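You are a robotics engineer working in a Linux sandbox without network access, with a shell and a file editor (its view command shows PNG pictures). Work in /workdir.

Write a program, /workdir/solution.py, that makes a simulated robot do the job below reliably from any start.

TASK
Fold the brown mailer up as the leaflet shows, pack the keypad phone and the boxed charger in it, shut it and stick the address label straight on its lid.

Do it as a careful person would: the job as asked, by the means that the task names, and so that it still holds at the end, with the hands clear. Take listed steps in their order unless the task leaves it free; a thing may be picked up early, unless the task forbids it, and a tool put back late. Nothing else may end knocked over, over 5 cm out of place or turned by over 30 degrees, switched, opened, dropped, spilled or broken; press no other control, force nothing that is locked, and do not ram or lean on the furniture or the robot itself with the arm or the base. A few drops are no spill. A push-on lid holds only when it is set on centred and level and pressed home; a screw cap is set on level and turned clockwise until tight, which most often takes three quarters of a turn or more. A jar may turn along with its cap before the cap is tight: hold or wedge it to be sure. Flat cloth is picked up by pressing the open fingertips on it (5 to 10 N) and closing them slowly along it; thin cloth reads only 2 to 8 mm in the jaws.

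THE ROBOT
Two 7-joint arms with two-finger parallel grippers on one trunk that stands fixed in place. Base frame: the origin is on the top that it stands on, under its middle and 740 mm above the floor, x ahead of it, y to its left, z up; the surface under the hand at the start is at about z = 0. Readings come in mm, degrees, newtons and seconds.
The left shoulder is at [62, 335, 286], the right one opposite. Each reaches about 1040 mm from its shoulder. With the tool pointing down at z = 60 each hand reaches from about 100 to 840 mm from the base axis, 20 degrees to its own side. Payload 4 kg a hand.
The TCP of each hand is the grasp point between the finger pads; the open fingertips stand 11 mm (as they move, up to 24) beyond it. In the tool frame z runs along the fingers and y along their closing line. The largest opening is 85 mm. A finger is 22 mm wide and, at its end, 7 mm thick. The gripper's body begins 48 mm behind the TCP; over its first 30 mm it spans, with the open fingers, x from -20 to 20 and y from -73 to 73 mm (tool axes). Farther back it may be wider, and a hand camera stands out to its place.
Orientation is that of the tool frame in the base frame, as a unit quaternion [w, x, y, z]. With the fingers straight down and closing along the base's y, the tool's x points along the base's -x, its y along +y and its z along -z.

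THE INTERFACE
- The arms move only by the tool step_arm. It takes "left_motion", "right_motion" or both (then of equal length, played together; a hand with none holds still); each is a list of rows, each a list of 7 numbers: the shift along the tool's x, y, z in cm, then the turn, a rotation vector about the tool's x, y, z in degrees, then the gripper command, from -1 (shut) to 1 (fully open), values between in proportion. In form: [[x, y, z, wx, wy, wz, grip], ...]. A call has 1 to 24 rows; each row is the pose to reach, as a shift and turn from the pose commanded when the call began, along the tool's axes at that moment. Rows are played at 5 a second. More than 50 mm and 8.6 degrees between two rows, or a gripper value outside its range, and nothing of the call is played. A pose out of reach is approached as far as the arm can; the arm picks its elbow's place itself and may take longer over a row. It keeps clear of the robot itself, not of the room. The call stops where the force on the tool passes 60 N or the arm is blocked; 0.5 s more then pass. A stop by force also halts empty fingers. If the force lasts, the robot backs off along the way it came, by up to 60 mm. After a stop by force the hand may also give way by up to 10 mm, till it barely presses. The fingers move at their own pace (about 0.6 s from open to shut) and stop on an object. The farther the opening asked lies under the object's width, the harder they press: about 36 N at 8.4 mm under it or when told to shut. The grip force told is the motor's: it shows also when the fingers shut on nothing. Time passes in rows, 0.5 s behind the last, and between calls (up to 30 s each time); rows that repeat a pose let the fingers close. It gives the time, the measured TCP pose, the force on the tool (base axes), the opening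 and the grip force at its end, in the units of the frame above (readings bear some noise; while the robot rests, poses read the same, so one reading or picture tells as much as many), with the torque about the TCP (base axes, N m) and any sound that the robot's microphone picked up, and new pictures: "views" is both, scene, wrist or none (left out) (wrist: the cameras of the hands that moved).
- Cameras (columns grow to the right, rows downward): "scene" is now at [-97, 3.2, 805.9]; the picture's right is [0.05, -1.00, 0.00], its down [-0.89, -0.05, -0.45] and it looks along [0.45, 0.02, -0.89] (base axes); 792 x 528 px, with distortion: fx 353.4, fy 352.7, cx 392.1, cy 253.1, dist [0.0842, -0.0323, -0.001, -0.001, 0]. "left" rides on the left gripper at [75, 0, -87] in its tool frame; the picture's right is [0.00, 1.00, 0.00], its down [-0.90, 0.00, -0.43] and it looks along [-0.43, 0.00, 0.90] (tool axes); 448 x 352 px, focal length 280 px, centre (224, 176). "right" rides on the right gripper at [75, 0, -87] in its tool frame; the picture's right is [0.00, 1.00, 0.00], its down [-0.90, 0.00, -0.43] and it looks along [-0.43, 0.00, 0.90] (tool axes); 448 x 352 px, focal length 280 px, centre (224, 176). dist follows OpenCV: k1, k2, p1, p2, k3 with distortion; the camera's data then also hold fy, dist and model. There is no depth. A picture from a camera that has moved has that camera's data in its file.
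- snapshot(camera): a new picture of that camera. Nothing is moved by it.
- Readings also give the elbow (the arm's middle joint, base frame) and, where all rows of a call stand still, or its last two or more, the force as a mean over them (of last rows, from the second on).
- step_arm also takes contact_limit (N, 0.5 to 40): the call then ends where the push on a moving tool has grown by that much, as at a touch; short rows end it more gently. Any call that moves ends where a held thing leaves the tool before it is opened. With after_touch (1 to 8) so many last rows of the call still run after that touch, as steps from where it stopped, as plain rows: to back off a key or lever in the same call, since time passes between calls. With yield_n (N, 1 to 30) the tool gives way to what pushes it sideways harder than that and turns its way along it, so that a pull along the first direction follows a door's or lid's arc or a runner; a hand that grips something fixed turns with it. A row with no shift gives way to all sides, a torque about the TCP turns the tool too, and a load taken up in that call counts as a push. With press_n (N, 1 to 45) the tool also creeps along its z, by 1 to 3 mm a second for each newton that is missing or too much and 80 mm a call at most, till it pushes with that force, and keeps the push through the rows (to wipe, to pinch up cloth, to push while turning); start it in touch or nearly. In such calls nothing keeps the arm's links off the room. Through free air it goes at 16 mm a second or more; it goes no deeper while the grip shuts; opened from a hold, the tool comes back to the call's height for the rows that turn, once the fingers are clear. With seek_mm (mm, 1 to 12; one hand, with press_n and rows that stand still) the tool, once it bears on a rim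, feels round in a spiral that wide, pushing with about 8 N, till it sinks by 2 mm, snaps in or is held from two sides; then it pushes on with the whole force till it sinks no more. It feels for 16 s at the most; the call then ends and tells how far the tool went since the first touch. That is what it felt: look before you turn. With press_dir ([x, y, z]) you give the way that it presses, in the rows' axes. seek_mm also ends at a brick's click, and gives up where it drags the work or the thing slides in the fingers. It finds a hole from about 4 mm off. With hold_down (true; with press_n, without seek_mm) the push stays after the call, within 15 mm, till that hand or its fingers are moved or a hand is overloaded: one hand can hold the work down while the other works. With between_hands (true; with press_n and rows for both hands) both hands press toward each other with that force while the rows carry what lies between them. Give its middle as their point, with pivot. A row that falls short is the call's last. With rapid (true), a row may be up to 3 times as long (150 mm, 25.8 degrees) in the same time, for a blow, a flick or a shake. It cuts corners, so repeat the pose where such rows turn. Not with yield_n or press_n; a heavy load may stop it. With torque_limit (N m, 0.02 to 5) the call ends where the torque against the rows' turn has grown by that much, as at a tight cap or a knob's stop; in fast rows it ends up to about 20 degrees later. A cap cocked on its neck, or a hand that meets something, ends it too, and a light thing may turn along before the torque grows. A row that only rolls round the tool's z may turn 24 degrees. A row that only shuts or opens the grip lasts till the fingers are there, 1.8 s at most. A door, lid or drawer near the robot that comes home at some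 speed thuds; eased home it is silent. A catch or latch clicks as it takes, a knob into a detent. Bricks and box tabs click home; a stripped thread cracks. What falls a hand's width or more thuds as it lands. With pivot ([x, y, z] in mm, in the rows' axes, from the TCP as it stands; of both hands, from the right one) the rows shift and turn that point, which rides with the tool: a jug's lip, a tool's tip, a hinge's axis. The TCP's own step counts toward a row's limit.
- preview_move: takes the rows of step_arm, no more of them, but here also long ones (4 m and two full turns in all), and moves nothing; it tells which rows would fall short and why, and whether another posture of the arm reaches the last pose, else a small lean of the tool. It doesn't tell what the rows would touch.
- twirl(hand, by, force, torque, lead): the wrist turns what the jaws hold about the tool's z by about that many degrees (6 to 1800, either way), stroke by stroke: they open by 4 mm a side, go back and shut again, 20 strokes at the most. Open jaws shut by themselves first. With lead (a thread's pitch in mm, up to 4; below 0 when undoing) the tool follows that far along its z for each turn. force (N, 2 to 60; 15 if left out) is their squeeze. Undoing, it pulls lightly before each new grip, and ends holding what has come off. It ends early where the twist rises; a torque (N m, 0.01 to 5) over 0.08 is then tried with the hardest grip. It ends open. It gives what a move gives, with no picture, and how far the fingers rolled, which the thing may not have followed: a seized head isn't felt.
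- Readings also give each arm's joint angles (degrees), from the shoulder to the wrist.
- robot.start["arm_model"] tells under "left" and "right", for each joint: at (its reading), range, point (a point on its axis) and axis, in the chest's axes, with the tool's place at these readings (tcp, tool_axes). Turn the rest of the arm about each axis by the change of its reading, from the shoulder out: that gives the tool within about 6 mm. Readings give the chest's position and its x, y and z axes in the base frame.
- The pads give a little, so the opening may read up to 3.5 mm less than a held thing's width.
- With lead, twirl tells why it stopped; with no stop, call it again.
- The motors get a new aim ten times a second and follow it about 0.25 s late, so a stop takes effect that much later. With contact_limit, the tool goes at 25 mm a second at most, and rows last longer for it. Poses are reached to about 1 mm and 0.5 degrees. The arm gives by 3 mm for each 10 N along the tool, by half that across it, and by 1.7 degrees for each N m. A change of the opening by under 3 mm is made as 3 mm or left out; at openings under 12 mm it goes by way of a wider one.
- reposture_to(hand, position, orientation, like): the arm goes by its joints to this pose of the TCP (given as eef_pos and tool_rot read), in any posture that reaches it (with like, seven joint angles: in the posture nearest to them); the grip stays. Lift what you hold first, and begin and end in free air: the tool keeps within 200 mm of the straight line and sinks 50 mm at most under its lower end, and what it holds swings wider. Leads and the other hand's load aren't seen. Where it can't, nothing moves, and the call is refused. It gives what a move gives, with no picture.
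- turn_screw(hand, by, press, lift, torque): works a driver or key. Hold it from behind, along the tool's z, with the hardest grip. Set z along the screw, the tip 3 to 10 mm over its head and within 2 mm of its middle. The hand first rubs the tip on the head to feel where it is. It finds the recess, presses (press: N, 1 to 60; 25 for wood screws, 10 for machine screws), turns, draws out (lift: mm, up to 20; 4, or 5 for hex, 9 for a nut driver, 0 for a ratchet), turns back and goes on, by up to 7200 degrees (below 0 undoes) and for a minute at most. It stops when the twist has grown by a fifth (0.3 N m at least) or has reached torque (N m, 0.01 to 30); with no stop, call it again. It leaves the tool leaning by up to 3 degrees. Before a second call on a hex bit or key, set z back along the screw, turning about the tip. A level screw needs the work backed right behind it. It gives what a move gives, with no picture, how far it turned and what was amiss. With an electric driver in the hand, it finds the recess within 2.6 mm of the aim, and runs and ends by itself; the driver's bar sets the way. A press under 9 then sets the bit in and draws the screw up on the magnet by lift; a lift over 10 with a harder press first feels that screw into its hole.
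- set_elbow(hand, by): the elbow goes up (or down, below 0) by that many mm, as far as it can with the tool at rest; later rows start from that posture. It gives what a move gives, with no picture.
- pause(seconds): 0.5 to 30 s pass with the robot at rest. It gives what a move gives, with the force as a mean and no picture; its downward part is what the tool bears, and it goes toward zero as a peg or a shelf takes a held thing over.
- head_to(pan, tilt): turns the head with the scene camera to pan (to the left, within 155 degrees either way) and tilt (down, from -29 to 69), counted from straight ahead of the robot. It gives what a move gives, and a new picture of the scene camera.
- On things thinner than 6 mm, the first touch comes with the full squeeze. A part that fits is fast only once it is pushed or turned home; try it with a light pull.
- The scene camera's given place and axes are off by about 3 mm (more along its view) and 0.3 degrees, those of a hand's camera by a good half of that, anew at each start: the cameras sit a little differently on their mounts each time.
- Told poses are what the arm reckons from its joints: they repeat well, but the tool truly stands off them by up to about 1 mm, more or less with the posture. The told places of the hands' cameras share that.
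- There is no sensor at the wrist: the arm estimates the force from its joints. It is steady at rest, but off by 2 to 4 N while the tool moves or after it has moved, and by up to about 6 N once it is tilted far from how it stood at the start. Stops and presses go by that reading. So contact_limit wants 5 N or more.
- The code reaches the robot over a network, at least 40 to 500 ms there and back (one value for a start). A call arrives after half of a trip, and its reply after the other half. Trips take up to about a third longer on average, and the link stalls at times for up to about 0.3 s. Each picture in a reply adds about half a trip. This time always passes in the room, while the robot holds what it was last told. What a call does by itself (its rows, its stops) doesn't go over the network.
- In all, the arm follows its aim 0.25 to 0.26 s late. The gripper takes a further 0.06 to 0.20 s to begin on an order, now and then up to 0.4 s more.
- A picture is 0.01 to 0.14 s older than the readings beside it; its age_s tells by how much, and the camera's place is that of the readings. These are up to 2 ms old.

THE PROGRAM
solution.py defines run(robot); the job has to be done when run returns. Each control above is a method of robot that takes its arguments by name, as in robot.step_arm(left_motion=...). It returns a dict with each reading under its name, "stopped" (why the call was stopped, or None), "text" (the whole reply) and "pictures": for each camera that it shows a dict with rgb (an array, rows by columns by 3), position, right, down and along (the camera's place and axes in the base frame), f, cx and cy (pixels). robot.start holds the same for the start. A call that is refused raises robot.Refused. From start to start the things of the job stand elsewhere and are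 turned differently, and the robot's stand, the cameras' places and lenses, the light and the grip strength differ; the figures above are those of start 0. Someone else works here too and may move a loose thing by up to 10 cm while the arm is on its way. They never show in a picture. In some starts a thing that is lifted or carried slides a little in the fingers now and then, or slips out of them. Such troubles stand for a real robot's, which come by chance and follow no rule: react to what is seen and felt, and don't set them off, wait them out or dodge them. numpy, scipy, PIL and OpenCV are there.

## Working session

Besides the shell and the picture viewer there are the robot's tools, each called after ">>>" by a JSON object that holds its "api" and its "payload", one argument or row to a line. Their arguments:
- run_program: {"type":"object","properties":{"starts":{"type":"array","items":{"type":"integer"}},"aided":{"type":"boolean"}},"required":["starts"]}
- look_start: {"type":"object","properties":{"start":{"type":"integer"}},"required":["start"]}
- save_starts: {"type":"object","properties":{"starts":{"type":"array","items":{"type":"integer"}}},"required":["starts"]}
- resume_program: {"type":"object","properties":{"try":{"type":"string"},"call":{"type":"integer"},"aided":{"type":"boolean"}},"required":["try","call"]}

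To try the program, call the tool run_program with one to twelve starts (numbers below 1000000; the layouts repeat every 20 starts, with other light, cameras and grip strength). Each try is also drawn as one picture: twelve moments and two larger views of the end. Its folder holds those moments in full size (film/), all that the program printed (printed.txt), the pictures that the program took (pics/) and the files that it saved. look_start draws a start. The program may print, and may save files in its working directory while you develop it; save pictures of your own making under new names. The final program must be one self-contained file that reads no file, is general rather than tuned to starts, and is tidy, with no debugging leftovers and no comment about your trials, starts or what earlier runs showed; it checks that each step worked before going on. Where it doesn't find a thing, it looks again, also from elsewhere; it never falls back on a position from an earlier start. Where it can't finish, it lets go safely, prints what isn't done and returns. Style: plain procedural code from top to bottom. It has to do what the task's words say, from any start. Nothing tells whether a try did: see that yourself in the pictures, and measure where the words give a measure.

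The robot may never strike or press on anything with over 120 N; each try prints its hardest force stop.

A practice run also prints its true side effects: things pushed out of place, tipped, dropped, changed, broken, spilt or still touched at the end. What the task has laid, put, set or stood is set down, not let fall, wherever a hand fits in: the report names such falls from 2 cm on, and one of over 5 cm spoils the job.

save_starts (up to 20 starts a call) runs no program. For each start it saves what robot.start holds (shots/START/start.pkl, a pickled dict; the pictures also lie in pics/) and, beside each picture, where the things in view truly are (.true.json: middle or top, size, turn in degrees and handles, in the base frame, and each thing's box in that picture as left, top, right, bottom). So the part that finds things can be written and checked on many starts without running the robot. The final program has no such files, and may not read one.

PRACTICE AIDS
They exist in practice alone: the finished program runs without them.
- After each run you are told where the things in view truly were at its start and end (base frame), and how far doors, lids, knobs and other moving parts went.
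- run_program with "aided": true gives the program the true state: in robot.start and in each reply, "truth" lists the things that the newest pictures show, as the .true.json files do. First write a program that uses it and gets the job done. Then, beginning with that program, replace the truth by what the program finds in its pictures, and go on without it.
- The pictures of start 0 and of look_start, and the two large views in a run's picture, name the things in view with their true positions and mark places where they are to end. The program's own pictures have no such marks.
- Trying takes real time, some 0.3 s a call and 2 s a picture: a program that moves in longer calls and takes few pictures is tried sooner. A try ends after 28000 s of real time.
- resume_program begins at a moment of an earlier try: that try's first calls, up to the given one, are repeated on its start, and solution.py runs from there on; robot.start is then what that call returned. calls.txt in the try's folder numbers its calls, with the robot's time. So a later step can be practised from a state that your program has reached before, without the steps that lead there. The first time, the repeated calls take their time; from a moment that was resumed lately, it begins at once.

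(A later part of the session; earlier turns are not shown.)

```bash
cd /workdir && cat dev/p0_head.py dev/p1_geom.py dev/p2_move.py
```

```text
from itertools import product

import cv2
import numpy as np
from scipy.spatial.transform import Rotation

UP = np.array([0.0, 0.0, 1.0])
HANDS = {"left": 1, "right": -1}
OTHER = {"left": "right", "right": "left"}

state = {}


class Trouble(Exception):
    """A step did not go as it should."""


# ------------------------------------------------------------------ geometry

def vec(*values):
    return np.array(values, float)


def unit(v):
    return np.asarray(v, float) / np.linalg.norm(v)


def cos_sin(degrees):
    return np.cos(np.radians(degrees)), np.sin(np.radians(degrees))


def wrap(degrees, period=360):
    return (degrees + period / 2) % period - period / 2


def turn(axis, degrees):
    cross = np.cross(np.eye(3), unit(axis))
    c, s = cos_sin(degrees)
    return np.eye(3) + np.multiply.outer(s, cross) + np.multiply.outer(1 - c, cross @ cross)


def yawed(degrees):
    return turn(UP, degrees)


def angle_between(a, b):
    return np.degrees(Rotation.from_matrix(a.T @ b).magnitude())


def placed(spot, points):
    """Points given in the frame of a spot (x, y, yaw), in the base frame."""
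    return np.asarray(points, float) @ yawed(spot[2]).T + [spot[0], spot[1], 0]


def tool(camera, lean_u=0, lean_v=0):
    """Fingers down, the camera toward an azimuth, the hand's body leaned toward +u and +v."""
    lean = Rotation.from_rotvec(np.radians([-lean_v, lean_u, 0])).as_matrix()
    return lean @ yawed(camera) @ np.diag([1.0, -1.0, -1.0])


def reach(width):
    """How far the fingertips stand beyond the TCP."""
    return np.sqrt(57.5 ** 2 - (width / 2 - 5.7) ** 2) - 33.3


def tips(point, R, width=0, y=0):
    """The pose that puts the fingertips' plane, at y along the closing line, on a point."""
    return np.asarray(point, float) - R @ vec(0, y, reach(width)), R, width


def on(spot, pose):
    return placed(spot, pose[0]), yawed(spot[2]) @ pose[1], pose[2]


def shifted(pose, by):
    return pose[0] + by, pose[1], pose[2]


def raised(pose, z):
    return shifted(pose, UP * max(0, z - pose[0][2]))


def opened(pose, width):
    return pose[0], pose[1], width


# ------------------------------------------------------- arms and obstacles

SHOULDER = vec(60, 330, 286)
UPPER_ARM, FOREARM, HAND = 421, 314, 310
HAND_BALLS = np.array([[0, 0, 10, 12], [0, 0, -10, 16], [0, 16, -32, 20], [0, -16, -32, 20], [0, 42, -66, 26],
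                       [0, -42, -66, 26], [0, 0, -100, 42], [0, 0, -150, 45], [0, 0, -200, 47], [0, 0, -255, 47],
                       [0, 0, -310, 55], [75, 0, -95, 28], [45, 0, -185, 38]], float)


def posture(hand, p, R):
    """Joint angles, elbow and wrist with the elbow straight up; p and R may be stacks of poses."""
    mirror = vec(1, HANDS[hand], 1)
    p, R = p * mirror, R * np.outer(mirror, mirror)
    span = p - R[..., 2] * HAND - SHOULDER
    length = np.clip(np.linalg.norm(span, axis=-1), 120, UPPER_ARM + FOREARM - 1)
    heading = np.degrees(np.arctan2(span[..., 1], span[..., 0]))
    bend = np.degrees(np.arccos((length ** 2 - UPPER_ARM ** 2 - FOREARM ** 2) / (2 * UPPER_ARM * FOREARM)))
    pitch = np.degrees(np.arctan2(np.hypot(span[..., 0], span[..., 1]), span[..., 2])
                       - np.arccos((UPPER_ARM ** 2 + length ** 2 - FOREARM ** 2) / (2 * UPPER_ARM * length)))
    W = np.swapaxes(yawed(heading) @ turn([0, 1, 0], pitch + bend), -1, -2) @ R @ yawed(180)
    wrist = np.degrees([np.arctan2(W[..., 1, 2], W[..., 0, 2]), np.arccos(np.clip(W[..., 2, 2], -1, 1)),
                        np.arctan2(W[..., 2, 1], -W[..., 2, 0])])
    elbow = SHOULDER + (yawed(heading) @ turn([0, 1, 0], pitch))[..., 2] * UPPER_ARM
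    return np.stack([-heading, pitch, 0 * pitch, bend, *wrist], -1), elbow * mirror, (SHOULDER + span) * mirror


def body(hand, pose):
    """Balls (centres, radii) that cover an arm, and its margin to the joints' ends in about mm."""
    p, R = pose[:2]
    q, elbow, wrist = posture(hand, p, R)
    shoulder = SHOULDER * [1, HANDS[hand], 1]
    links = [shoulder + (elbow - shoulder) * t for t in (0.4, 0.6, 0.8, 1)]
    links += [elbow + (wrist - elbow) * t for t in (0.2, 0.4, 0.6, 0.8)]
    balls = p[..., None, :] + HAND_BALLS[:, :3] @ np.swapaxes(R, -1, -2)
    margin = np.min([6 * (144 - q[..., 3]), 2 * (q[..., 3] - 20), 3 * (q[..., 5] - 5), 3 * (114 - q[..., 5]),
                     2 * (150 - abs(q[..., 4])), 1.5 * (165 - abs(q[..., 6]))], axis=0)
    return np.concatenate([balls, np.stack(links, -2)], -2), np.r_[HAND_BALLS[:, 3], [52] * 8], margin


def solid(spot, planes):
    """A convex obstacle from planes (nx, ny, nz, offset) given in the frame of a spot."""
    planes = np.array(planes, float)
    normals = planes[:, :3] @ yawed(spot[2]).T
    return normals, planes[:, 3] + normals @ vec(spot[0], spot[1], 0)


def block(spot, size):
    a, b = size[0] / 2, size[1] / 2
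    return solid(spot, [[1, 0, 0, a], [-1, 0, 0, a], [0, 1, 0, b], [0, -1, 0, b], [0, 0, 1, size[2]]])


def distance(points, solids):
    gaps = [(points @ normals.T - offsets).max(-1) for normals, offsets in solids]
    return np.min(gaps, axis=0) if gaps else np.full(points.shape[:-1], 1e3)


def furniture():
    """What must not be touched: the walls, the leaflet, the label's feeder and the robot's own stand."""
    mat = state["mat"]
    feeder = (*placed(state["label"], [0, 25, 0])[:2], state["label"][2])
    return [solid(mat, [[-1, 0, 0, -315]]), solid(mat, [[0, -1, 0, -610]]),
            solid(mat, [[-0.94, 0, 0.34, -85], [0, -1, 0, -120], [0, 0, 1, 270]]),
            block(feeder, (122, 144, 78)), block((-10, 0, 0), (110, 90, 900)),
            block((60, 330, 0), (96, 96, 200)), block((60, -330, 0), (96, 96, 200))]


def clearance(poses, solids, only=None):
    """The least room that arms in these poses have: to the solids, to each other and in their joints."""
    arms = [body(hand, pose) for hand, pose in poses.items()]
    gaps = [np.minimum(margin, (distance(centres, solids) - radii).min(-1))
            for hand, (centres, radii, margin) in zip(poses, arms) if only in (None, hand)]
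    if len(arms) == 2:
        (a, ra, _), (b, rb, _) = arms
        gaps.append((np.linalg.norm(a[..., :, None, :] - b[..., None, :, :], axis=-1) - ra[:, None] - rb).min((-1, -2)))
    return np.min(np.broadcast_arrays(*gaps), axis=0)


# -------------------------------------------------------------------- motion

def call(control, **arguments):
    reply = getattr(state["robot"], control)(**arguments)
    if "left_eef_pos" in reply:
        state["reading"] = reply
    return reply


def measured(hand):
    w, x, y, z = state["reading"][hand + "_tool_rot"]
    return vec(*state["reading"][hand + "_eef_pos"]), Rotation.from_quat([x, y, z, w]).as_matrix()


def force(hand):
    return vec(*state["reading"][hand + "_force"])


def width(hand):
    return state["reading"][hand + "_width"]


def aim(hand):
    """The pose and opening that the hand was last told."""
    return state["aim"][hand]


def blend(a, b, t):
    spin = Rotation.from_matrix(a[1].T @ b[1]).as_rotvec()
    return a[0] + (b[0] - a[0]) * t, a[1] @ Rotation.from_rotvec(spin * t).as_matrix(), a[2] + (b[2] - a[2]) * t


def row(start, pose):
    shift = start[1].T @ (pose[0] - start[0]) / 10
    spin = np.degrees(Rotation.from_matrix(start[1].T @ pose[1]).as_rotvec())
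    return [*map(float, shift), *map(float, spin), float(np.clip(pose[2] / 42.5 - 1, -1, 1))]


def move(ways, mm=45, degrees=8, may_stop=False, **options):
    """Take each hand through its list of poses, in step with the other."""
    paths = {hand: [aim(hand)] for hand in ways}
    for k in range(max(map(len, ways.values()))):
        legs = {hand: (paths[hand][-1], way[min(k, len(way) - 1)]) for hand, way in ways.items()}
        count = max(max(np.linalg.norm(b[0] - a[0]) / mm, angle_between(a[1], b[1]) / degrees) for a, b in legs.values())
        count = max(1, int(np.ceil(count - 1e-6)))
        for hand, (a, b) in legs.items():
            paths[hand] += [blend(a, b, (i + 1) / count) for i in range(count)]
    for first in range(1, max(map(len, paths.values())), 24):
        parts = {hand: path[first:first + 24] for hand, path in paths.items()}
        reply = call("step_arm", **{hand + "_motion": [row(aim(hand), pose) for pose in part]
                                    for hand, part in parts.items()}, **options)
        short = reply["stopped"] or "out of reach" in reply["text"]
        for hand, part in parts.items():
            state["aim"][hand] = (*measured(hand), part[-1][2]) if short else part[-1]
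        if short and may_stop and reply["stopped"]:
            return True
        if short:
            raise Trouble(reply["stopped"] or "a pose was out of reach")
    return False


def fly(ways):
    move(ways, mm=75, degrees=12, rapid=True)


def swing(hand, pose):
    """Go by the joints to a pose, with the elbow up."""
    x, y, z, w = map(float, Rotation.from_matrix(pose[1]).as_quat())
    reply = call("reposture_to", hand=hand, position=[float(v) for v in pose[0]], orientation=[w, x, y, z],
                 like=[float(v) for v in posture(hand, *pose[:2])[0]])
    state["aim"][hand] = (*(measured(hand) if reply["stopped"] else pose[:2]), aim(hand)[2])
    if reply["stopped"]:
        raise Trouble(reply["stopped"])


def elbow_astray(hand):
    return np.linalg.norm(posture(hand, *aim(hand)[:2])[1] - state["reading"][hand + "_elbow"]) > 70


def rest_pose(hand, R=None):
    return vec(370, 225 * HANDS[hand], 255), tool(0) if R is None else R, 0


def roll(a, b):
    """How far the tool turns about its own axis between two orientations."""
    return abs(np.degrees(Rotation.from_matrix(a.T @ b).as_rotvec()[2]))


def travel(goals, z=200):
    """Lift, cross at a safe height and come down on the goals. Large rolls are made at the hand's own side."""
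    for hand, goal in goals.items():
        if roll(aim(hand)[1], goal[1]) > 35:
            camera = np.degrees(np.arctan2(goal[1][1, 0], goal[1][0, 0]))
            fly({hand: [raised(aim(hand), z), raised((rest_pose(hand)[0], *aim(hand)[1:]), z)]})
            swing(hand, rest_pose(hand, tool(camera)))
    fly({hand: [raised(aim(hand), z), raised(goal, z)] for hand, goal in goals.items()})
    for hand in goals:
        if elbow_astray(hand):
            swing(hand, aim(hand))
    fly({hand: [goal] for hand, goal in goals.items()})


def stacked(poses, axis):
    return [np.expand_dims(np.array(part), axis) for part in zip(*poses)]


def aside(hand, busy):
    """A waiting pose for a hand, near where it is and clear of the poses that the other goes through."""
    R = tool(np.degrees(np.arctan2(aim(hand)[1][1, 0], aim(hand)[1][0, 0])))
    places = [(vec(x, y * HANDS[hand], z), R, 0)
              for x, y, z in product(range(130, 460, 60), range(225, 660, 60), (255, 330))]
    room = clearance({hand: stacked(places, 0), OTHER[hand]: stacked(busy, 1)}, furniture(), only=hand).min(0)
    return places[np.argmax(np.minimum(room, 60) - [np.linalg.norm(p - aim(hand)[0]) / 20 for p, _, _ in places])]


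def pause(seconds):
    call("pause", seconds=seconds)
```

```bash
cd /workdir && cat dev/p4_fold.py
```

```text
# ------------------------------------------------------------------- folding

FRONT, BACK = -90, 90
WALL_REST = 80
ENDS = {"front wall": (-54, -1, 63), "flap": (221.4, 1, 57.6)}
SIDE_WALL = [(168, -56), (200, -52), (231, -49), (231, 0), (231, 49), (200, 52), (168, 56), (144, 58)]
FLAT = SIDE_WALL + [(144, 98), (141, 163), (141, 196), (87, 215), (45, 224), (0, 224)]
RIMS = {"front wall": FLAT + [(0, -58), (70, -58), (144, -58), (80, 270), (45, 279), (0, 279)],
        "flap": FLAT + [(0, -117), (60, -117), (120, -113), (144, -98)],
        "blank": FLAT + [(0, -117), (60, -117), (120, -113), (144, -98), (80, 270), (45, 279), (0, 279)]}
RIMS = {name: np.array([(side * u, v, 0) for side in (1, -1) for u, v in half], float) for name, half in RIMS.items()}
RIMS["lid up"] = np.array([(side * u, v, z) for side in (1, -1) for u, v, z in
                           [(u, v, 0) for u, v in SIDE_WALL + [(0, -58), (70, -58), (144, -58)]]
                           + [(0, 120, 45), (70, 120, 45), (141, 100, 32), (141, 170, 80), (80, 195, 98), (0, 195, 98)]], float)


def box(pose):
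    """A pose in the mailer's frame, in the base frame."""
    return on(state["box"], pose)


def corner_drop(R):
    """How far the lowest corner of the shut fingertips lies under their middle."""
    return 11 * abs(R[2, 0]) + 7.5 * abs(R[2, 1])


def half_extent(direction, R):
    return 11 * abs(direction @ R[:, 0]) + 7.5 * abs(direction @ R[:, 1])


def hold_pose(u, v, R, gap=0):
    return tips([u, v, 3 + gap + corner_drop(R)], R)


def hold(hand, u, v, R, newtons=35):
    """Press the card down on the table with the shut fingertips."""
    touch = box(hold_pose(u, v, R))
    give = touch[1] @ np.diag([0.25, 0.25, 0.43]) @ touch[1].T @ -UP
    move({hand: [touch, shifted(touch, give * newtons)]}, mm=12)
    missing = newtons - force(hand)[2]
    if abs(missing) > 8:
        move({hand: [shifted(aim(hand), give * np.clip(missing, -15, 25))]}, mm=6)
    rep(hand, 'hold')
    if force(hand)[2] < newtons / 2:
        raise Trouble("the holding hand found no support")


def let_go(hand):
    move({hand: [shifted(aim(hand), UP * 26)]}, mm=13)


def pusher(hinge, out, angle, length, overlap, R, opening=0, y=0):
    """The pose in which a fingertip bears on the outside of a panel that stands at this angle."""
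    c, s = cos_sin(angle)
    along, normal, finger = out * c + UP * s, out * s - UP * c, -R[:, 2]
    edge = hinge + along * length + normal * 1.5
    if finger @ normal < 0:
        across = unit(out - finger * (out @ finger))
        point = edge - finger * overlap + across * half_extent(across, R)
    else:
        point = edge - along * overlap + normal * half_extent(normal, R)
    point[2] = max(point[2], 1.5 + corner_drop(R))
    return tips(point, R, opening, y)


def on_edge(hinge, out, angle, radius, R):
    """The pose in which the fingertips' inner corner is on an arc round a crease."""
    c, s = cos_sin(angle)
    return tips(hinge * [1, 1, 0] + out * (half_extent(out, R) + radius * c) + UP * (radius * s - 2 + corner_drop(R)), R)


def peel(hand, hinge, out, length, R, newtons, angle):
    """Lift a flat panel by the friction on its edge, far enough for its crease to take a set."""
    def arc(a, radius):
        return box(on_edge(hinge, out, a, radius, R))

    outward = yawed(state["box"][2]) @ out
    move({hand: [shifted(arc(0, length + 9), UP * 4), arc(0, length + 9)]}, mm=25)
    idle = force(hand) @ outward
    radius = length - newtons / 1.6
    move({hand: [arc(0, length + 1), arc(0, radius), arc(0, radius)]}, mm=12)
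    rep(hand, 'preload')
    move({hand: [arc(a, radius) for a in np.linspace(0, angle, 11)[1:]]})
    rep(hand, 'peeled'); snap(hand)
    move({hand: [arc(angle, length + 20)]}, mm=15)
    snap(hand, 'free')


def scoop(hand, hinge, out, length, R, last, overlap=12, dwell=6):
    """Get under a panel that is off the table, push it over to an angle and let the crease set."""
    clear = hinge + out * (length + 24)
    high = raised(tips(clear, R), (yawed(-state["box"][2]) @ aim(hand)[0])[2])
    angles = [a for a in range(10, last - 5, 15)] + [last]
    way = [high, tips(clear + UP * (2 + corner_drop(R)), R)] + [pusher(hinge, out, a, length, overlap, R) for a in angles]
    move({hand: [box(pose) for pose in way]})
    rep(hand, 'over'); snap(hand)
    pause(dwell)
    move({hand: [box(pusher(hinge, out, a, length, overlap, R)) for a in np.linspace(last, last / 2, 5)[1:]]})
    snap(hand, 'free')


def plan_end(name):
    """Choose hands, places and leans for raising an end panel wherever the blank lies."""
    v, way, length = ENDS[name]
    out, solids, options = vec(0, way, 0), furniture() + loose_solids(), []
    for u in (-62, -28, 28, 62):
        hinge = vec(u, v, 1.5)
        holds = [(u, v - 78 * way, tool(camera, 32 * cos_sin(toward)[0], -32 * way * cos_sin(toward)[1]))
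                 for toward in (20, 55, 90, 125, 160) for camera in range(0, 360, 30)]
        holding = stacked([box(hold_pose(*h)) for h in holds], 0)
        for worker, camera, lean in product(HANDS, (FRONT, BACK, 0, 180), (0, 20)):
            upright, leaning = tool(camera), tool(camera, 0, lean * way)
            work = [on_edge(hinge, out, 0, length + 12, upright), on_edge(hinge, out, 50, length - 10, upright)]
            work += [pusher(hinge, out, angle, length, 12, leaning) for angle in (0, 141)]
            room = clearance({worker: stacked(map(box, work), 1), OTHER[worker]: holding}, solids).min(0)
            rolls = abs(wrap(camera + state["box"][2])) + np.degrees(np.arccos(holding[1][0, :, 0, 0]))
            score = np.minimum(room, 25) - rolls / 20
            options.append((score.max(), name, worker, hinge, upright, leaning, holds[score.argmax()], room[score.argmax()]))
    best = max(options, key=lambda option: option[0])
    print('plan', *best[1:4], 'cam', best[4][:2, 0], 'lean', round(-best[5][1, 2], 1), 'hold cam', best[6][2][:2, 0], 'up', -best[6][2][:2, 2], 'room', round(best[7]), 'score', round(best[0]))
    return best[:7]


def raise_end(plan):
    _, name, worker, hinge, upright, leaning, holding = plan
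    holder, out, length = OTHER[worker], vec(0, ENDS[name][1], 0), ENDS[name][2]
    travel({holder: box(hold_pose(*holding, gap=15)),
            worker: box(shifted(on_edge(hinge, out, 0, length + 15, upright), UP * 25))})
    snap(worker); snap(holder); truebox()
    hold(holder, *holding)
    peel(worker, hinge, out, length, upright, 17, 50)
    scoop(worker, hinge, out, length, leaning, 141)
    let_go(holder)


def end_grip(name, opening, z=28):
    v, way, _ = ENDS[name]
    return tips([0, v + way * min(5, opening), z], tool(0), opening)


def pinch(hand, approach, shut):
    """Come down astride a wall and shut the fingers on it."""
    move({hand: [approach, opened(shut, approach[2])]}, mm=30)
    move({hand: [shut]})
    rep(hand, 'pinch')
    if not 1 < width(hand) < 16:
        raise Trouble("the fingers did not close on the card")


def raise_lid():
    """Lift the lid by its tuck flap till the back wall's crease sets, then push it up from below."""
    def lifted(angle):
        c, s = cos_sin(angle)
        R = tool(0, 0, -angle / 2.5)
        return box(tips(hinge + vec(0, c, s) * 167.4 - R[:, 2] * 26.5, R))

    hinge, out, holding = vec(0, 54, 1.5), vec(0, 1, 0), (0, 0, tool(0, 0, -10))
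    travel({"right": box(hold_pose(*holding, gap=15)), "left": box(end_grip("flap", 40, 80))})
    hold("right", *holding, 25)
    pinch("left", box(end_grip("flap", 40)), lifted(0))
    move({"left": [lifted(angle) for angle in (10, 20, 30, 40)]})
    snap('left', 'lifted')
    move({"left": [lifted(angle) for angle in (40, 40, 40, 30, 18)]})
    move({"left": [opened(lifted(18), 36), shifted(opened(lifted(18), 36), UP * 50)]})
    snap('left', 'free')
    move({"left": [box(tips([0, 262, 115], tool(0, 0, 25)))]})
    scoop("left", hinge, out, 169, tool(0, 0, 25), 70, overlap=14, dwell=3)
    let_go("right")


def spots_grid(yaw):
    xs, ys = np.meshgrid(np.arange(170, 560, 15.0), np.arange(-330, 331, 15.0))
    return np.c_[xs.ravel(), ys.ravel(), 0 * xs.ravel()], yawed(yaw)


def room_at(origins, turning, outline, stances, solids):
    """The least room for the card and for the hands' stances, at each of many origins."""
    gaps = [distance(origins[:, None] + outline @ turning.T, solids).min(1)]
    for stance in stances:
        gaps.append(clearance({hand: (origins + turning @ pose[0], turning @ pose[1]) for hand, pose in stance.items()}, solids))
    return np.min(gaps, axis=0)


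def choose_spot(yaw, swerves, outline, stances):
    """The spot near a yaw at which the card and the hands' stances have the most room."""
    options = []
    for swerve in swerves:
        origins, turning = spots_grid(yaw + swerve)
        room = room_at(origins, turning, outline, stances, furniture())
        loose = room_at(origins, turning, outline, stances, loose_solids())
        score = np.minimum(room, 35) + 0.15 * np.clip(loose, -20, 25) - abs(swerve) / 6 - np.hypot(origins[:, 0] - 400, origins[:, 1]) / 40
        options.append((score.max(), (*origins[score.argmax(), :2], yaw + swerve), room[score.argmax()], loose[score.argmax()]))
    best = max(options, key=lambda option: option[0])
    print('spot', np.array(best[1]), 'room', round(best[2]), 'loose', round(best[3]))
    return best[1]


def plan_slide(start, goal, outline, handle):
    """The hand and the row of spots through which the mailer slides best from one spot to another."""
    options = []
    for hand, low in (("left", -215), ("right", -125)):
        first = (start[2] - low) % 360 + low
        steps = int(abs(goal[2] - first) // 15) + 2
        yaws = np.r_[[first] * 2, np.linspace(first, goal[2], steps), [goal[2]] * 2]
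        origins = spots_grid(0)[0]
        hops = ((origins[:, None] - origins) ** 2).sum(-1) / 40
        cost, links = ((origins[:, :2] - start[:2]) ** 2).sum(1) / 40, []
        for yaw in yaws:
            stances = [{hand: end_grip(handle, 0)}]
            hard, soft = (room_at(origins, yawed(yaw), outline, stances, s) for s in (furniture(), loose_solids()))
            cost = cost + np.maximum(0, 25 - hard) ** 2 * 4 + np.clip(20 - soft, 0, 30) ** 2 / 4
            links.append((cost + hops).argmin(1))
            reached, cost = cost, (cost + hops).min(1)
        reached = reached + ((origins[:, :2] - goal[:2]) ** 2).sum(1) / 40
        index = [reached.argmin()]
        for link in links[-2::-1]:
            index.insert(0, link[index[0]])
        options.append((reached.min(), hand, [(*origins[i, :2], yaw) for i, yaw in zip(index, yaws)] + [goal]))
    best = min(options, key=lambda option: option[0])
    print('slide', best[1], 'cost', round(best[0]), 'hard', round(min(distance(placed(s, outline), furniture()).min() for s in best[2])),
          'soft', round(min(distance(placed(s, outline), loose_solids()).min() for s in best[2])))
    return best[1:]


def slide(goal, outline, handle):
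    """Take the mailer by its front wall and slide it to a spot."""
    hand, spots = plan_slide(state["box"], goal, outline, handle)
    busy = [on(spot, end_grip(handle, 0)) for spot in [state["box"]] + spots]
    travel({OTHER[hand]: aside(OTHER[hand], busy + [aim(hand), rest_pose(hand)])}, z=120)
    travel({hand: box(end_grip(handle, 40, 80))})
    pinch(hand, box(end_grip(handle, 40)), box(end_grip(handle, 0)))
    for i in range(0, len(spots), 4):
        move({hand: [on(spot, end_grip(handle, 0, 29)) for spot in spots[i:i + 4]]}, mm=30, degrees=4)
    state["box"] = goal
    move({hand: [opened(aim(hand), 36)]})
    move({hand: [box(end_grip(handle, 36, 100))]})
    snap(hand)


def lid_stances():
    out, flap, wall = vec(0, 1, 0), vec(0, 221.4, 1.5), vec(0, 54, 1.5)
    return [{"left": on_edge(flap, out, 0, 75, tool(0))}, {"right": on_edge(-wall, -out, 0, 80, tool(0))},
            {"left": on_edge(wall, out, 0, 195, tool(0, 0, 25))}, {"right": hold_pose(0, 5, tool(0, 0, -8))}]


def side_stances():
    return [{hand: tips([255 * s, 0, 0], tool(FRONT)), OTHER[hand]: hold_pose(-45 * s, -15, tool(FRONT, -25 * s, -10))}
            for hand, s in HANDS.items()] + [
            {hand: tips([130 * s, v, 30], tool(FRONT, 10 * s, lean))} for hand, s in HANDS.items() for v, lean in ((-75, 0), (70, -30))] + [
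            {hand: tips([130 * s, 70, 125], tool(FRONT, 45 * s, -20))} for hand, s in HANDS.items()]


def hand_at(side):
    return "left" if side > 0 else "right"


def fold_back_wall():
    """Push lid and back wall over from behind, so that they spring back to upright."""
    side = 1 if state["box"][1] > 0 else -1
    holder, worker = hand_at(side), hand_at(-side)
    holding, R = (185 * side, 15, tool(FRONT, 25 * side)), tool(FRONT, -12 * side)
    hinge, out = vec(-25 * side, 54, 1.5), vec(0, 1, 0)
    travel({holder: box(hold_pose(*holding, gap=15)), worker: box(pusher(hinge, out, 25, 185, 22, R))}, z=240)
    snap(worker); truebox()
    hold(holder, *holding, 30)
    move({worker: [box(pusher(hinge, out, a, 168, 22, R)) for a in (35, 50, 65, 80, 95, 110, 125, 135, 145)]}, mm=30)
    rep(worker, 'over'); snap(worker)
    pause(6)
    move({worker: [box(pusher(hinge, out, a, 168, 22, R)) for a in (130, 110, 90, 70)] + [box(tips([hinge[0], 130, 215], R))]})
    snap(worker, 'free')
    let_go(holder)


def ear_pusher(side, end, angle, R):
    """The pose in which the fingertips bear on an ear (end: -1 front, 1 back) folded in by an angle."""
    c, s = cos_sin(WALL_REST)
    upward, inward, outward = vec(0, end * c, s), vec(0, -end * s, c), vec(side, 0, 0)
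    c, s = cos_sin(angle)
    along, normal = outward * c + inward * s, outward * s - inward * c
    return tips(vec(94.8 * side, 54 * end, 1.5) + upward * 27 + along * 34 + normal * (1.5 + half_extent(normal, R)), R)


def fold_ear(side, end):
    hand = hand_at(side)
    R = tool(FRONT, 48 * side, -8) if end > 0 else tool(FRONT, 12 * side, -10)
    start = shifted(ear_pusher(side, end, 0, R), vec(0, 14 * end, 0))
    outside = shifted(start, vec(45 * side, 0, 5))
    beside = shifted(outside, vec(0, -75 * end, 15))
    fly({hand: [box(beside)]})
    way = [outside, start] + [ear_pusher(side, end, a, R) for a in range(0, 161, 20)]
    move({hand: [box(pose) for pose in way]}, mm=25)
    rep(hand, 'ear'); snap(hand)
    pause(4)
    move({hand: [box(ear_pusher(side, end, a, R)) for a in (135, 110, 85)] + [box(beside)]}, mm=25)
    snap(hand, 'free')


def roller(side, angle, R, opening):
    """The pose in which the inner finger bears on the inner wall, rolled over the upright outer wall by an angle."""
    out = vec(side, 0, 0)
    c, s = cos_sin(90 + angle / 2)
    hinge = out * (98.2 + 6.9 * c) + vec(0, -8, 64.6 + 6.9 * s)
    c, s = cos_sin(90 + angle)
    point = hinge + (out * c + UP * s) * 45 + (out * s - UP * c) * 1.5
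    return tips(point + out * (opening / 2 + 7.5) + UP * 11 * abs(R[2, 0]), R, opening)


def roll_side(side):
    """Raise an outer wall over the ears and roll its inner wall down till the tabs are in their slots."""
    hand, out, upright, R = hand_at(side), vec(side, 0, 0), tool(FRONT), tool(FRONT, 0, -12)
    hinge, gap = vec(98.2 * side, 0, 1.5), 54
    fly({hand: [box(shifted(on_edge(hinge, out, 0, 150, upright), UP * 25))]})
    peel(hand, hinge, out, 130.3, upright, 10, 42)
    under = out * (gap / 2)
    way = [tips([265 * side, 0, 60], upright), tips([255 * side, 0, 8], upright)]
    way += [pusher(hinge, out, a, 130, 15, upright) for a in (10, 25, 40)]
    way += [opened(shifted(pusher(hinge, out, a, 130, 18, upright), under), gap) for a in (50, 60, 70, 80)]
    way += [roller(side, a, R, gap) for a in (0, 20, 40, 60)]
    move({hand: [box(pose) for pose in way]}, mm=25)
    rep(hand, 'rolled60'); snap(hand)
    move({hand: [box(roller(side, a, R, gap)) for a in (75, 90)] + [box(tips([(102 - gap / 2) * side, -8, z], R, gap)) for z in (60, 34)]}, mm=10)
    rep(hand, 'down'); snap(hand)
    move({hand: [box(tips([(100 - w / 2) * side, -8, 30], R, w)) for w in (44, 36, 28, 20, 14, 14)]})
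    rep(hand, 'near'); snap(hand)
    move({hand: [box(tips([94.7 * side, -8, 30], R, 0))]})
    rep(hand, 'shut'); snap(hand)
    move({hand: [box(tips([94.7 * side, -8, z], R, 0)) for z in (27, 24, 24)]})
    rep(hand, 'pressed'); snap(hand)
```

```bash
cd /workdir && cat dev/dbg.py dev/e6.py dev/e7.py dev/mk.sh dev/pr.sh; ls runs
```

```text
import time
np.set_printoptions(precision=1,suppress=True,linewidth=200)
LOG=open('log.txt','w'); T0=time.time(); TR={}
def print(*a):
    LOG.write(' '.join(' '.join(str(x) for x in a).split())+'\n'); LOG.flush()
_call=call
def call(control,**k):
    r=_call(control,**k); state['n']=state.get('n',0)+1; note(r)
    extra=[l for l in r.get('text','').split('\n') if l and not l.startswith(('time','left_','right_','chest','head','left joints','right joints','stops so far','hardest'))]
    if extra and control!='snapshot': print(f"#{state['n']} {control}",extra)
    if control=='reposture_to': print(f"#{state['n']} swing",k['hand'],'t',r['time'])
    return r
def note(r):
    for e in r.get('truth') or []: TR[e['name'].replace('brown mailer ','')]=e
def angles(r):
    t=r.get('truth') or []
    ab=lambda n:''.join(w[0] for w in n.split()[2:]).upper() if len(n.split())>3 else n.split()[2]
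    s=' '.join(f"{ab(e['name'])}={e['now']:.0f}" for e in sorted(t,key=lambda e:e['name']) if 'now' in e and abs(e['now'])>1.4)
    for e in t:
        if e['name']=='brown mailer': s+=f" | {e['centre']} {e['yaw']} t{e['tilt']}"
    return s
def snap(cam,tag=''):
    r=call('snapshot',camera=cam); print(f"#{state['n']} snap",cam,tag,angles(r)); return r
def rep(h,tag=''):
    p,R=measured(h); p=p+R[:,2]*reach(width(h)); b=state['box']; B=yawed(b[2]); r=state['reading']
    print(f"#{state['n']} {tag} {h} tip",B.T@(p-[b[0],b[1],0]),'F',B.T@force(h),'w',width(h),'q',np.array(r[h+'_joint angles']).round().astype(int),'t',r['time'])
def tspot(n): e=TR[n]; return (*e['centre'][:2],e['yaw'])
def truebox():
    state['box']=tspot('brown mailer')
def loose_solids():
    return [block(state[n],SIZES[n]) for n in SIZES if n in state]
SIZES={'phone':(112,47,16),'charger':(74,44,24)}
def begin(robot,n=0):
    state.update(robot=robot,reading=robot.start,aim={},n=n); note(robot.start)
    for h in HANDS: w=width(h); state['aim'][h]=(*measured(h),0. if w<4 else min(w,85.))
    for k,n in (('box','brown mailer'),('phone','keypad phone'),('charger','boxed charger'),('label','address label')):
        if n in TR: state[k]=tspot(n)
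MATS=[(324,0,-45),(436,84,0),(420,36,0),(384,-28,0),(428,28,0),(428,224,0),(432,-168,0),(400,68,-45),(440,24,0),(432,-68,0),(432,24,0),(432,-68,0),(440,-76,0),(428,-72,0),(428,-76,0),(440,24,0),(436,24,0),(432,-172,0),(428,-76,0),(440,124,0)]
def run(robot):
    begin(robot); state['mat']=MATS[{400:16,214:0,315:19,434:8,347:6}[state['box'][0]]]
    for h in HANDS: swing(h,rest_pose(h)); rep(h)
    move({h:[rest_pose(h)] for h in HANDS}); snap('scene'); snap('left'); snap('right'); state['charger']=tspot('boxed charger'); state['phone']=tspot('keypad phone'); truebox()
    plan=max(map(plan_end,ENDS),key=lambda p:p[0]); first=plan[1]
    raise_end(plan); truebox(); print('CALL',state['n'])
    slide(choose_spot(0,range(-45,31,15),RIMS['blank'],lid_stances()),RIMS[first],first); truebox(); print('CALL',state['n'])
    raise_end(plan_end([n for n in ENDS if n!=first][0])); truebox(); print('CALL',state['n'])
    raise_lid(); truebox(); print('CALL',state['n'])
    slide(choose_spot(90,range(-30,21,10),RIMS['lid up'],side_stances()),RIMS['lid up'],'front wall'); snap('scene'); print('CALL',state['n'])
def run(robot):
    begin(robot,59); state.update(mat=(440,124,0),box=(396,-1,0),label=(203,-204,-124),phone=(247,473,1),charger=(424,512,-100))
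    raise_lid(); truebox(); print('CALL',state['n'])
    slide(choose_spot(90,range(-30,21,10),RIMS['lid up'],side_stances()),RIMS['lid up'],'front wall'); truebox(); print('CALL',state['n'])
    fold_back_wall(); snap('scene'); truebox(); print('CALL',state['n'])
    side=-1; holding=(-45*side,-15,tool(FRONT,-25*side,-10))
    travel({hand_at(-side):box(hold_pose(*holding,gap=15)),hand_at(side):box(tips([180*side,0,60],tool(FRONT)))},z=230)
    hold(hand_at(-side),*holding); print('CALL',state['n'])
    fold_ear(side,-1); fold_ear(side,1); truebox(); print('CALL',state['n'])
    roll_side(side); h=hand_at(side)
    move({h:[opened(aim(h),35)]}); move({h:[shifted(aim(h),UP*60)]}); snap(h,'free')
#!/bin/bash
cd /workdir; cat dev/p[0-8]_*.py dev/dbg.py "$@" > solution.py; date
#!/bin/bash
d=$(ls -d /workdir/runs/* | tail -1); echo $d; cat $(find $d -name log.txt)
002_start1
003_start1
004_start4
005_start16
006_start16
007_start16
008_start16
009_start16
010_start16
011_start16
012_start16
013_start16
014_start16
015_start16
016_start16
017_start16
017_start19
018_start19
```

```bash
cd /workdir && cat runs/018_start19/log.txt 2>/dev/null || find runs/018_start19 -name log.txt; ls runs/018_start19 runs/018_start19/pics | head -80; tail -80 runs/018_start19/calls.txt
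```

```text
#61 swing right t 107.9
#64 hold right tip [0.5 0.5 2.7] F [-3.1 -3.8 19.4] w 0.0 q [ 33 41 -8 109 -6 24 -33] t 112.2
#66 pinch left tip [ -0.3 221.7 27.9] F [ 0.2 1.1 -1.7] w 2.8 q [ 2 34 -22 123 27 28 -44] t 114.5
#68 snap left lifted BW=34 FW=80 lid=10 TF=62 | [396.0, 0.0, 2.0] 0.0 t0
#71 snap left free BW=11 FW=80 TF=78 | [396.0, 0.0, 2.0] 0.0 t0
#73 over left tip [ -0.7 116. 144.5] F [ 1.1 1.2 -2.9] w 0.0 q [-19 25 -41 119 -13 35 -8] t 122.9
#74 snap left BW=66 FW=80 lid=10 TF=82 | [396.0, 0.0, 2.0] 0.0 t0
#77 snap left free BW=36 FW=80 lid=2 TF=82 | [397.0, 0.0, 2.0] 0.0 t0
CALL 78
spot [410. 30. 90.] room 32 loose 46
slide left cost 106 hard 28 soft 190
#82 swing left t 138.7
#85 pinch left tip [ -0.1 -54.1 28.2] F [1.2 1.4 0. ] w 2.8 q [ 48 44 -1 92 0 44 -49] t 142.3
#92 snap left BW=29 FW=80 | [410.0, 31.0, 2.0] 90.0 t0
CALL 92
#94 swing left t 162.1
#97 snap right BW=29 TF=82 | [410.0, 31.0, 2.0] 90.0 t0
#98 hold left tip [185. 14.5 3.1] F [ 4. 0.8 23.1] w 0.0 q [-10 40 -8 128 -55 25 58] t 166.6
#99 over right tip [-24.5 -60.3 92.6] F [-0.7 2.4 0.6] w 0.0 q [ 19 39 -22 93 5 43 -39] t 170.3
#100 snap right FW=80 lid=13 RBE=-2 TF=82 | [412.0, 31.0, 2.0] 91.0 t0
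#103 snap right free BW=79 FW=80 TF=82 | [412.0, 31.0, 2.0] 91.0 t0
#105 snap scene BW=79 FW=80 TF=82 | [412.0, 30.0, 2.0] 91.0 t0
CALL 105
#109 hold left tip [ 44.3 -15.2 4.4] F [ 9. 4.2 33.6] w 0.0 q [ 11 45 -6 110 -42 35 20] t 187.2
CALL 109
#111 ear right tip [-67.5 -33.8 32.3] F [-0.3 1. 0.2] w 0.0 q [ 12 47 -25 94 4 45 -31] t 191.9
#112 snap right BW=79 FW=74 LFE=155 | [412.0, 30.0, 2.0] 91.0 t0
#115 snap right free BW=79 FW=72 LFE=89 | [412.0, 30.0, 2.0] 91.0 t0
#117 ear right tip [-66.6 36.7 31.8] F [-0.1 -1.2 -0.5] w 0.0 q [-28 66 -52 121 -10 13 7] t 203.3
#118 snap right BW=69 FW=72 LBE=150 LFE=89 | [413.0, 30.0, 2.0] 90.0 t0
#121 snap right free BW=68 FW=72 LBE=86 LFE=89 | [413.0, 29.0, 2.0] 90.0 t0
CALL 121
#124 preload right tip [-234.3 -0.6 -0.1] F [-9.5 -0.4 8.9] w 0.0 q [ 15 37 -6 120 10 24 -29] t 213.9
#125 peeled right tip [-197.6 -0. 80.9] F [-0.4 -0.5 -1.5] w 0.0 q [ 18 28 -9 114 7 39 -31] t 216.4
#126 snap right BW=68 FW=72 LBE=86 LIW=-2 LWT=2 | [413.0, 29.0, 2.0] 90.0 t0
#128 snap right free BW=68 FW=72 LIW=-2 LWT=2 | [413.0, 29.0, 2.0] 90.0 t0
#129 rolled60 right tip [-90.8 -8.1 96. ] F [-0.3 -0.8 -0.1] w 53.9 q [ 24 39 -12 90 1 61 -35] t 222.2
#130 snap right BW=68 FW=72 LBE=86 LFE=89 LWT=2 | [413.0, 29.0, 2.0] 90.0 t0
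#131 down right tip [-75.5 -7.9 33.8] F [-0.1 0.1 0.1] w 53.9 q [ 27 46 -11 91 1 54 -36] t 224.6
#132 snap right BW=68 FW=72 LBE=86 LFE=89 LWT=2 | [413.0, 29.0, 2.0] 90.0 t0
#133 near right tip [-92.7 -7.7 29.5] F [ 1.5 -0.8 0.4] w 14.0 q [ 25 45 -11 93 2 52 -34] t 226.5
#134 snap right BW=68 FW=72 LBE=86 LFE=89 LIW=-2 LWT=2 | [413.0, 29.0, 2.0] 90.0 t0
#135 shut right tip [-94.6 -8.1 29.5] F [1.4 0.6 0.1] w 2.8 q [ 25 45 -11 93 2 52 -34] t 227.8
#136 snap right BW=68 FW=72 LBE=86 LFE=90 LIW=-2 LWT=2 | [413.0, 29.0, 2.0] 90.0 t0
#137 pressed right tip [-94.1 -7.9 29. ] F [-1.1 4.5 10.3] w 3.1 q [ 25 45 -11 94 2 52 -34] t 229.1
#138 snap right BW=68 FW=73 LBE=86 LFE=91 LIW=-2 LWT=2 | [413.0, 29.0, 2.0] 90.0 t0
#141 snap right free BW=68 FW=73 LBE=86 LFE=89 LWT=2 | [413.0, 29.0, 2.0] 90.0 t0
runs/018_start19:
calls.txt
film
film.png
log.txt
pics
printed.txt
solution.py

runs/018_start19/pics:
085_left.json
085_left.png
089_left.json
089_left.png
092_left.json
092_left.png
096_left.json
096_left.png
114_left.json
114_left.png
120_right.json
120_right.png
123_right.json
123_right.png
127_right.json
127_right.png
129_scene.json
129_scene.png
137_right.json
137_right.png
140_right.json
140_right.png
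144_right.json
144_right.png
147_right.json
147_right.png
153_right.json
153_right.png
155_right.json
155_right.png
157_right.json
157_right.png
159_right.json
159_right.png
161_right.json
161_right.png
163_right.json
163_right.png
166_right.json
166_right.png
169_right.json
169_right.png
61 109.8 s step_arm
62 111.0 s step_arm
63 112.2 s step_arm
64 113.3 s step_arm
65 114.5 s step_arm
66 115.8 s step_arm
67 115.9 s snapshot
68 117.5 s step_arm
69 118.9 s step_arm
70 118.9 s snapshot
71 120.6 s step_arm
72 122.9 s step_arm
73 123.0 s snapshot
74 126.6 s pause
75 128.1 s step_arm
76 128.2 s snapshot
77 129.2 s step_arm
78 133.4 s step_arm
79 134.2 s step_arm
80 136.7 s step_arm
81 138.7 s reposture_to
82 139.8 s step_arm
83 141.0 s step_arm
84 142.3 s step_arm
85 144.3 s step_arm
86 148.1 s step_arm
87 150.8 s step_arm
88 151.8 s step_arm
89 152.9 s step_arm
90 153.9 s step_arm
91 153.9 s snapshot
92 156.3 s step_arm
93 162.1 s reposture_to
94 163.8 s step_arm
95 165.1 s step_arm
96 165.2 s snapshot
97 166.6 s step_arm
98 170.3 s step_arm
99 170.4 s snapshot
100 177.0 s pause
101 179.5 s step_arm
102 179.6 s snapshot
103 180.6 s step_arm
104 180.6 s snapshot
105 183.2 s step_arm
106 185.1 s step_arm
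107 186.5 s step_arm
108 187.2 s step_arm
109 188.3 s step_arm
110 191.9 s step_arm
111 192.0 s snapshot
112 196.6 s pause
113 198.3 s step_arm
114 198.4 s snapshot
115 199.8 s step_arm
116 203.3 s step_arm
117 203.4 s snapshot
118 208.0 s pause
119 209.9 s step_arm
120 210.0 s snapshot
121 211.8 s step_arm
122 212.7 s step_arm
123 213.9 s step_arm
124 216.4 s step_arm
125 216.5 s snapshot
126 217.5 s step_arm
127 217.6 s snapshot
128 222.2 s step_arm
129 222.2 s snapshot
130 224.6 s step_arm
131 224.7 s snapshot
132 226.5 s step_arm
133 226.5 s snapshot
134 227.8 s step_arm
135 227.9 s snapshot
136 229.1 s step_arm
137 229.2 s snapshot
138 230.8 s step_arm
139 231.7 s step_arm
140 231.8 s snapshot
```

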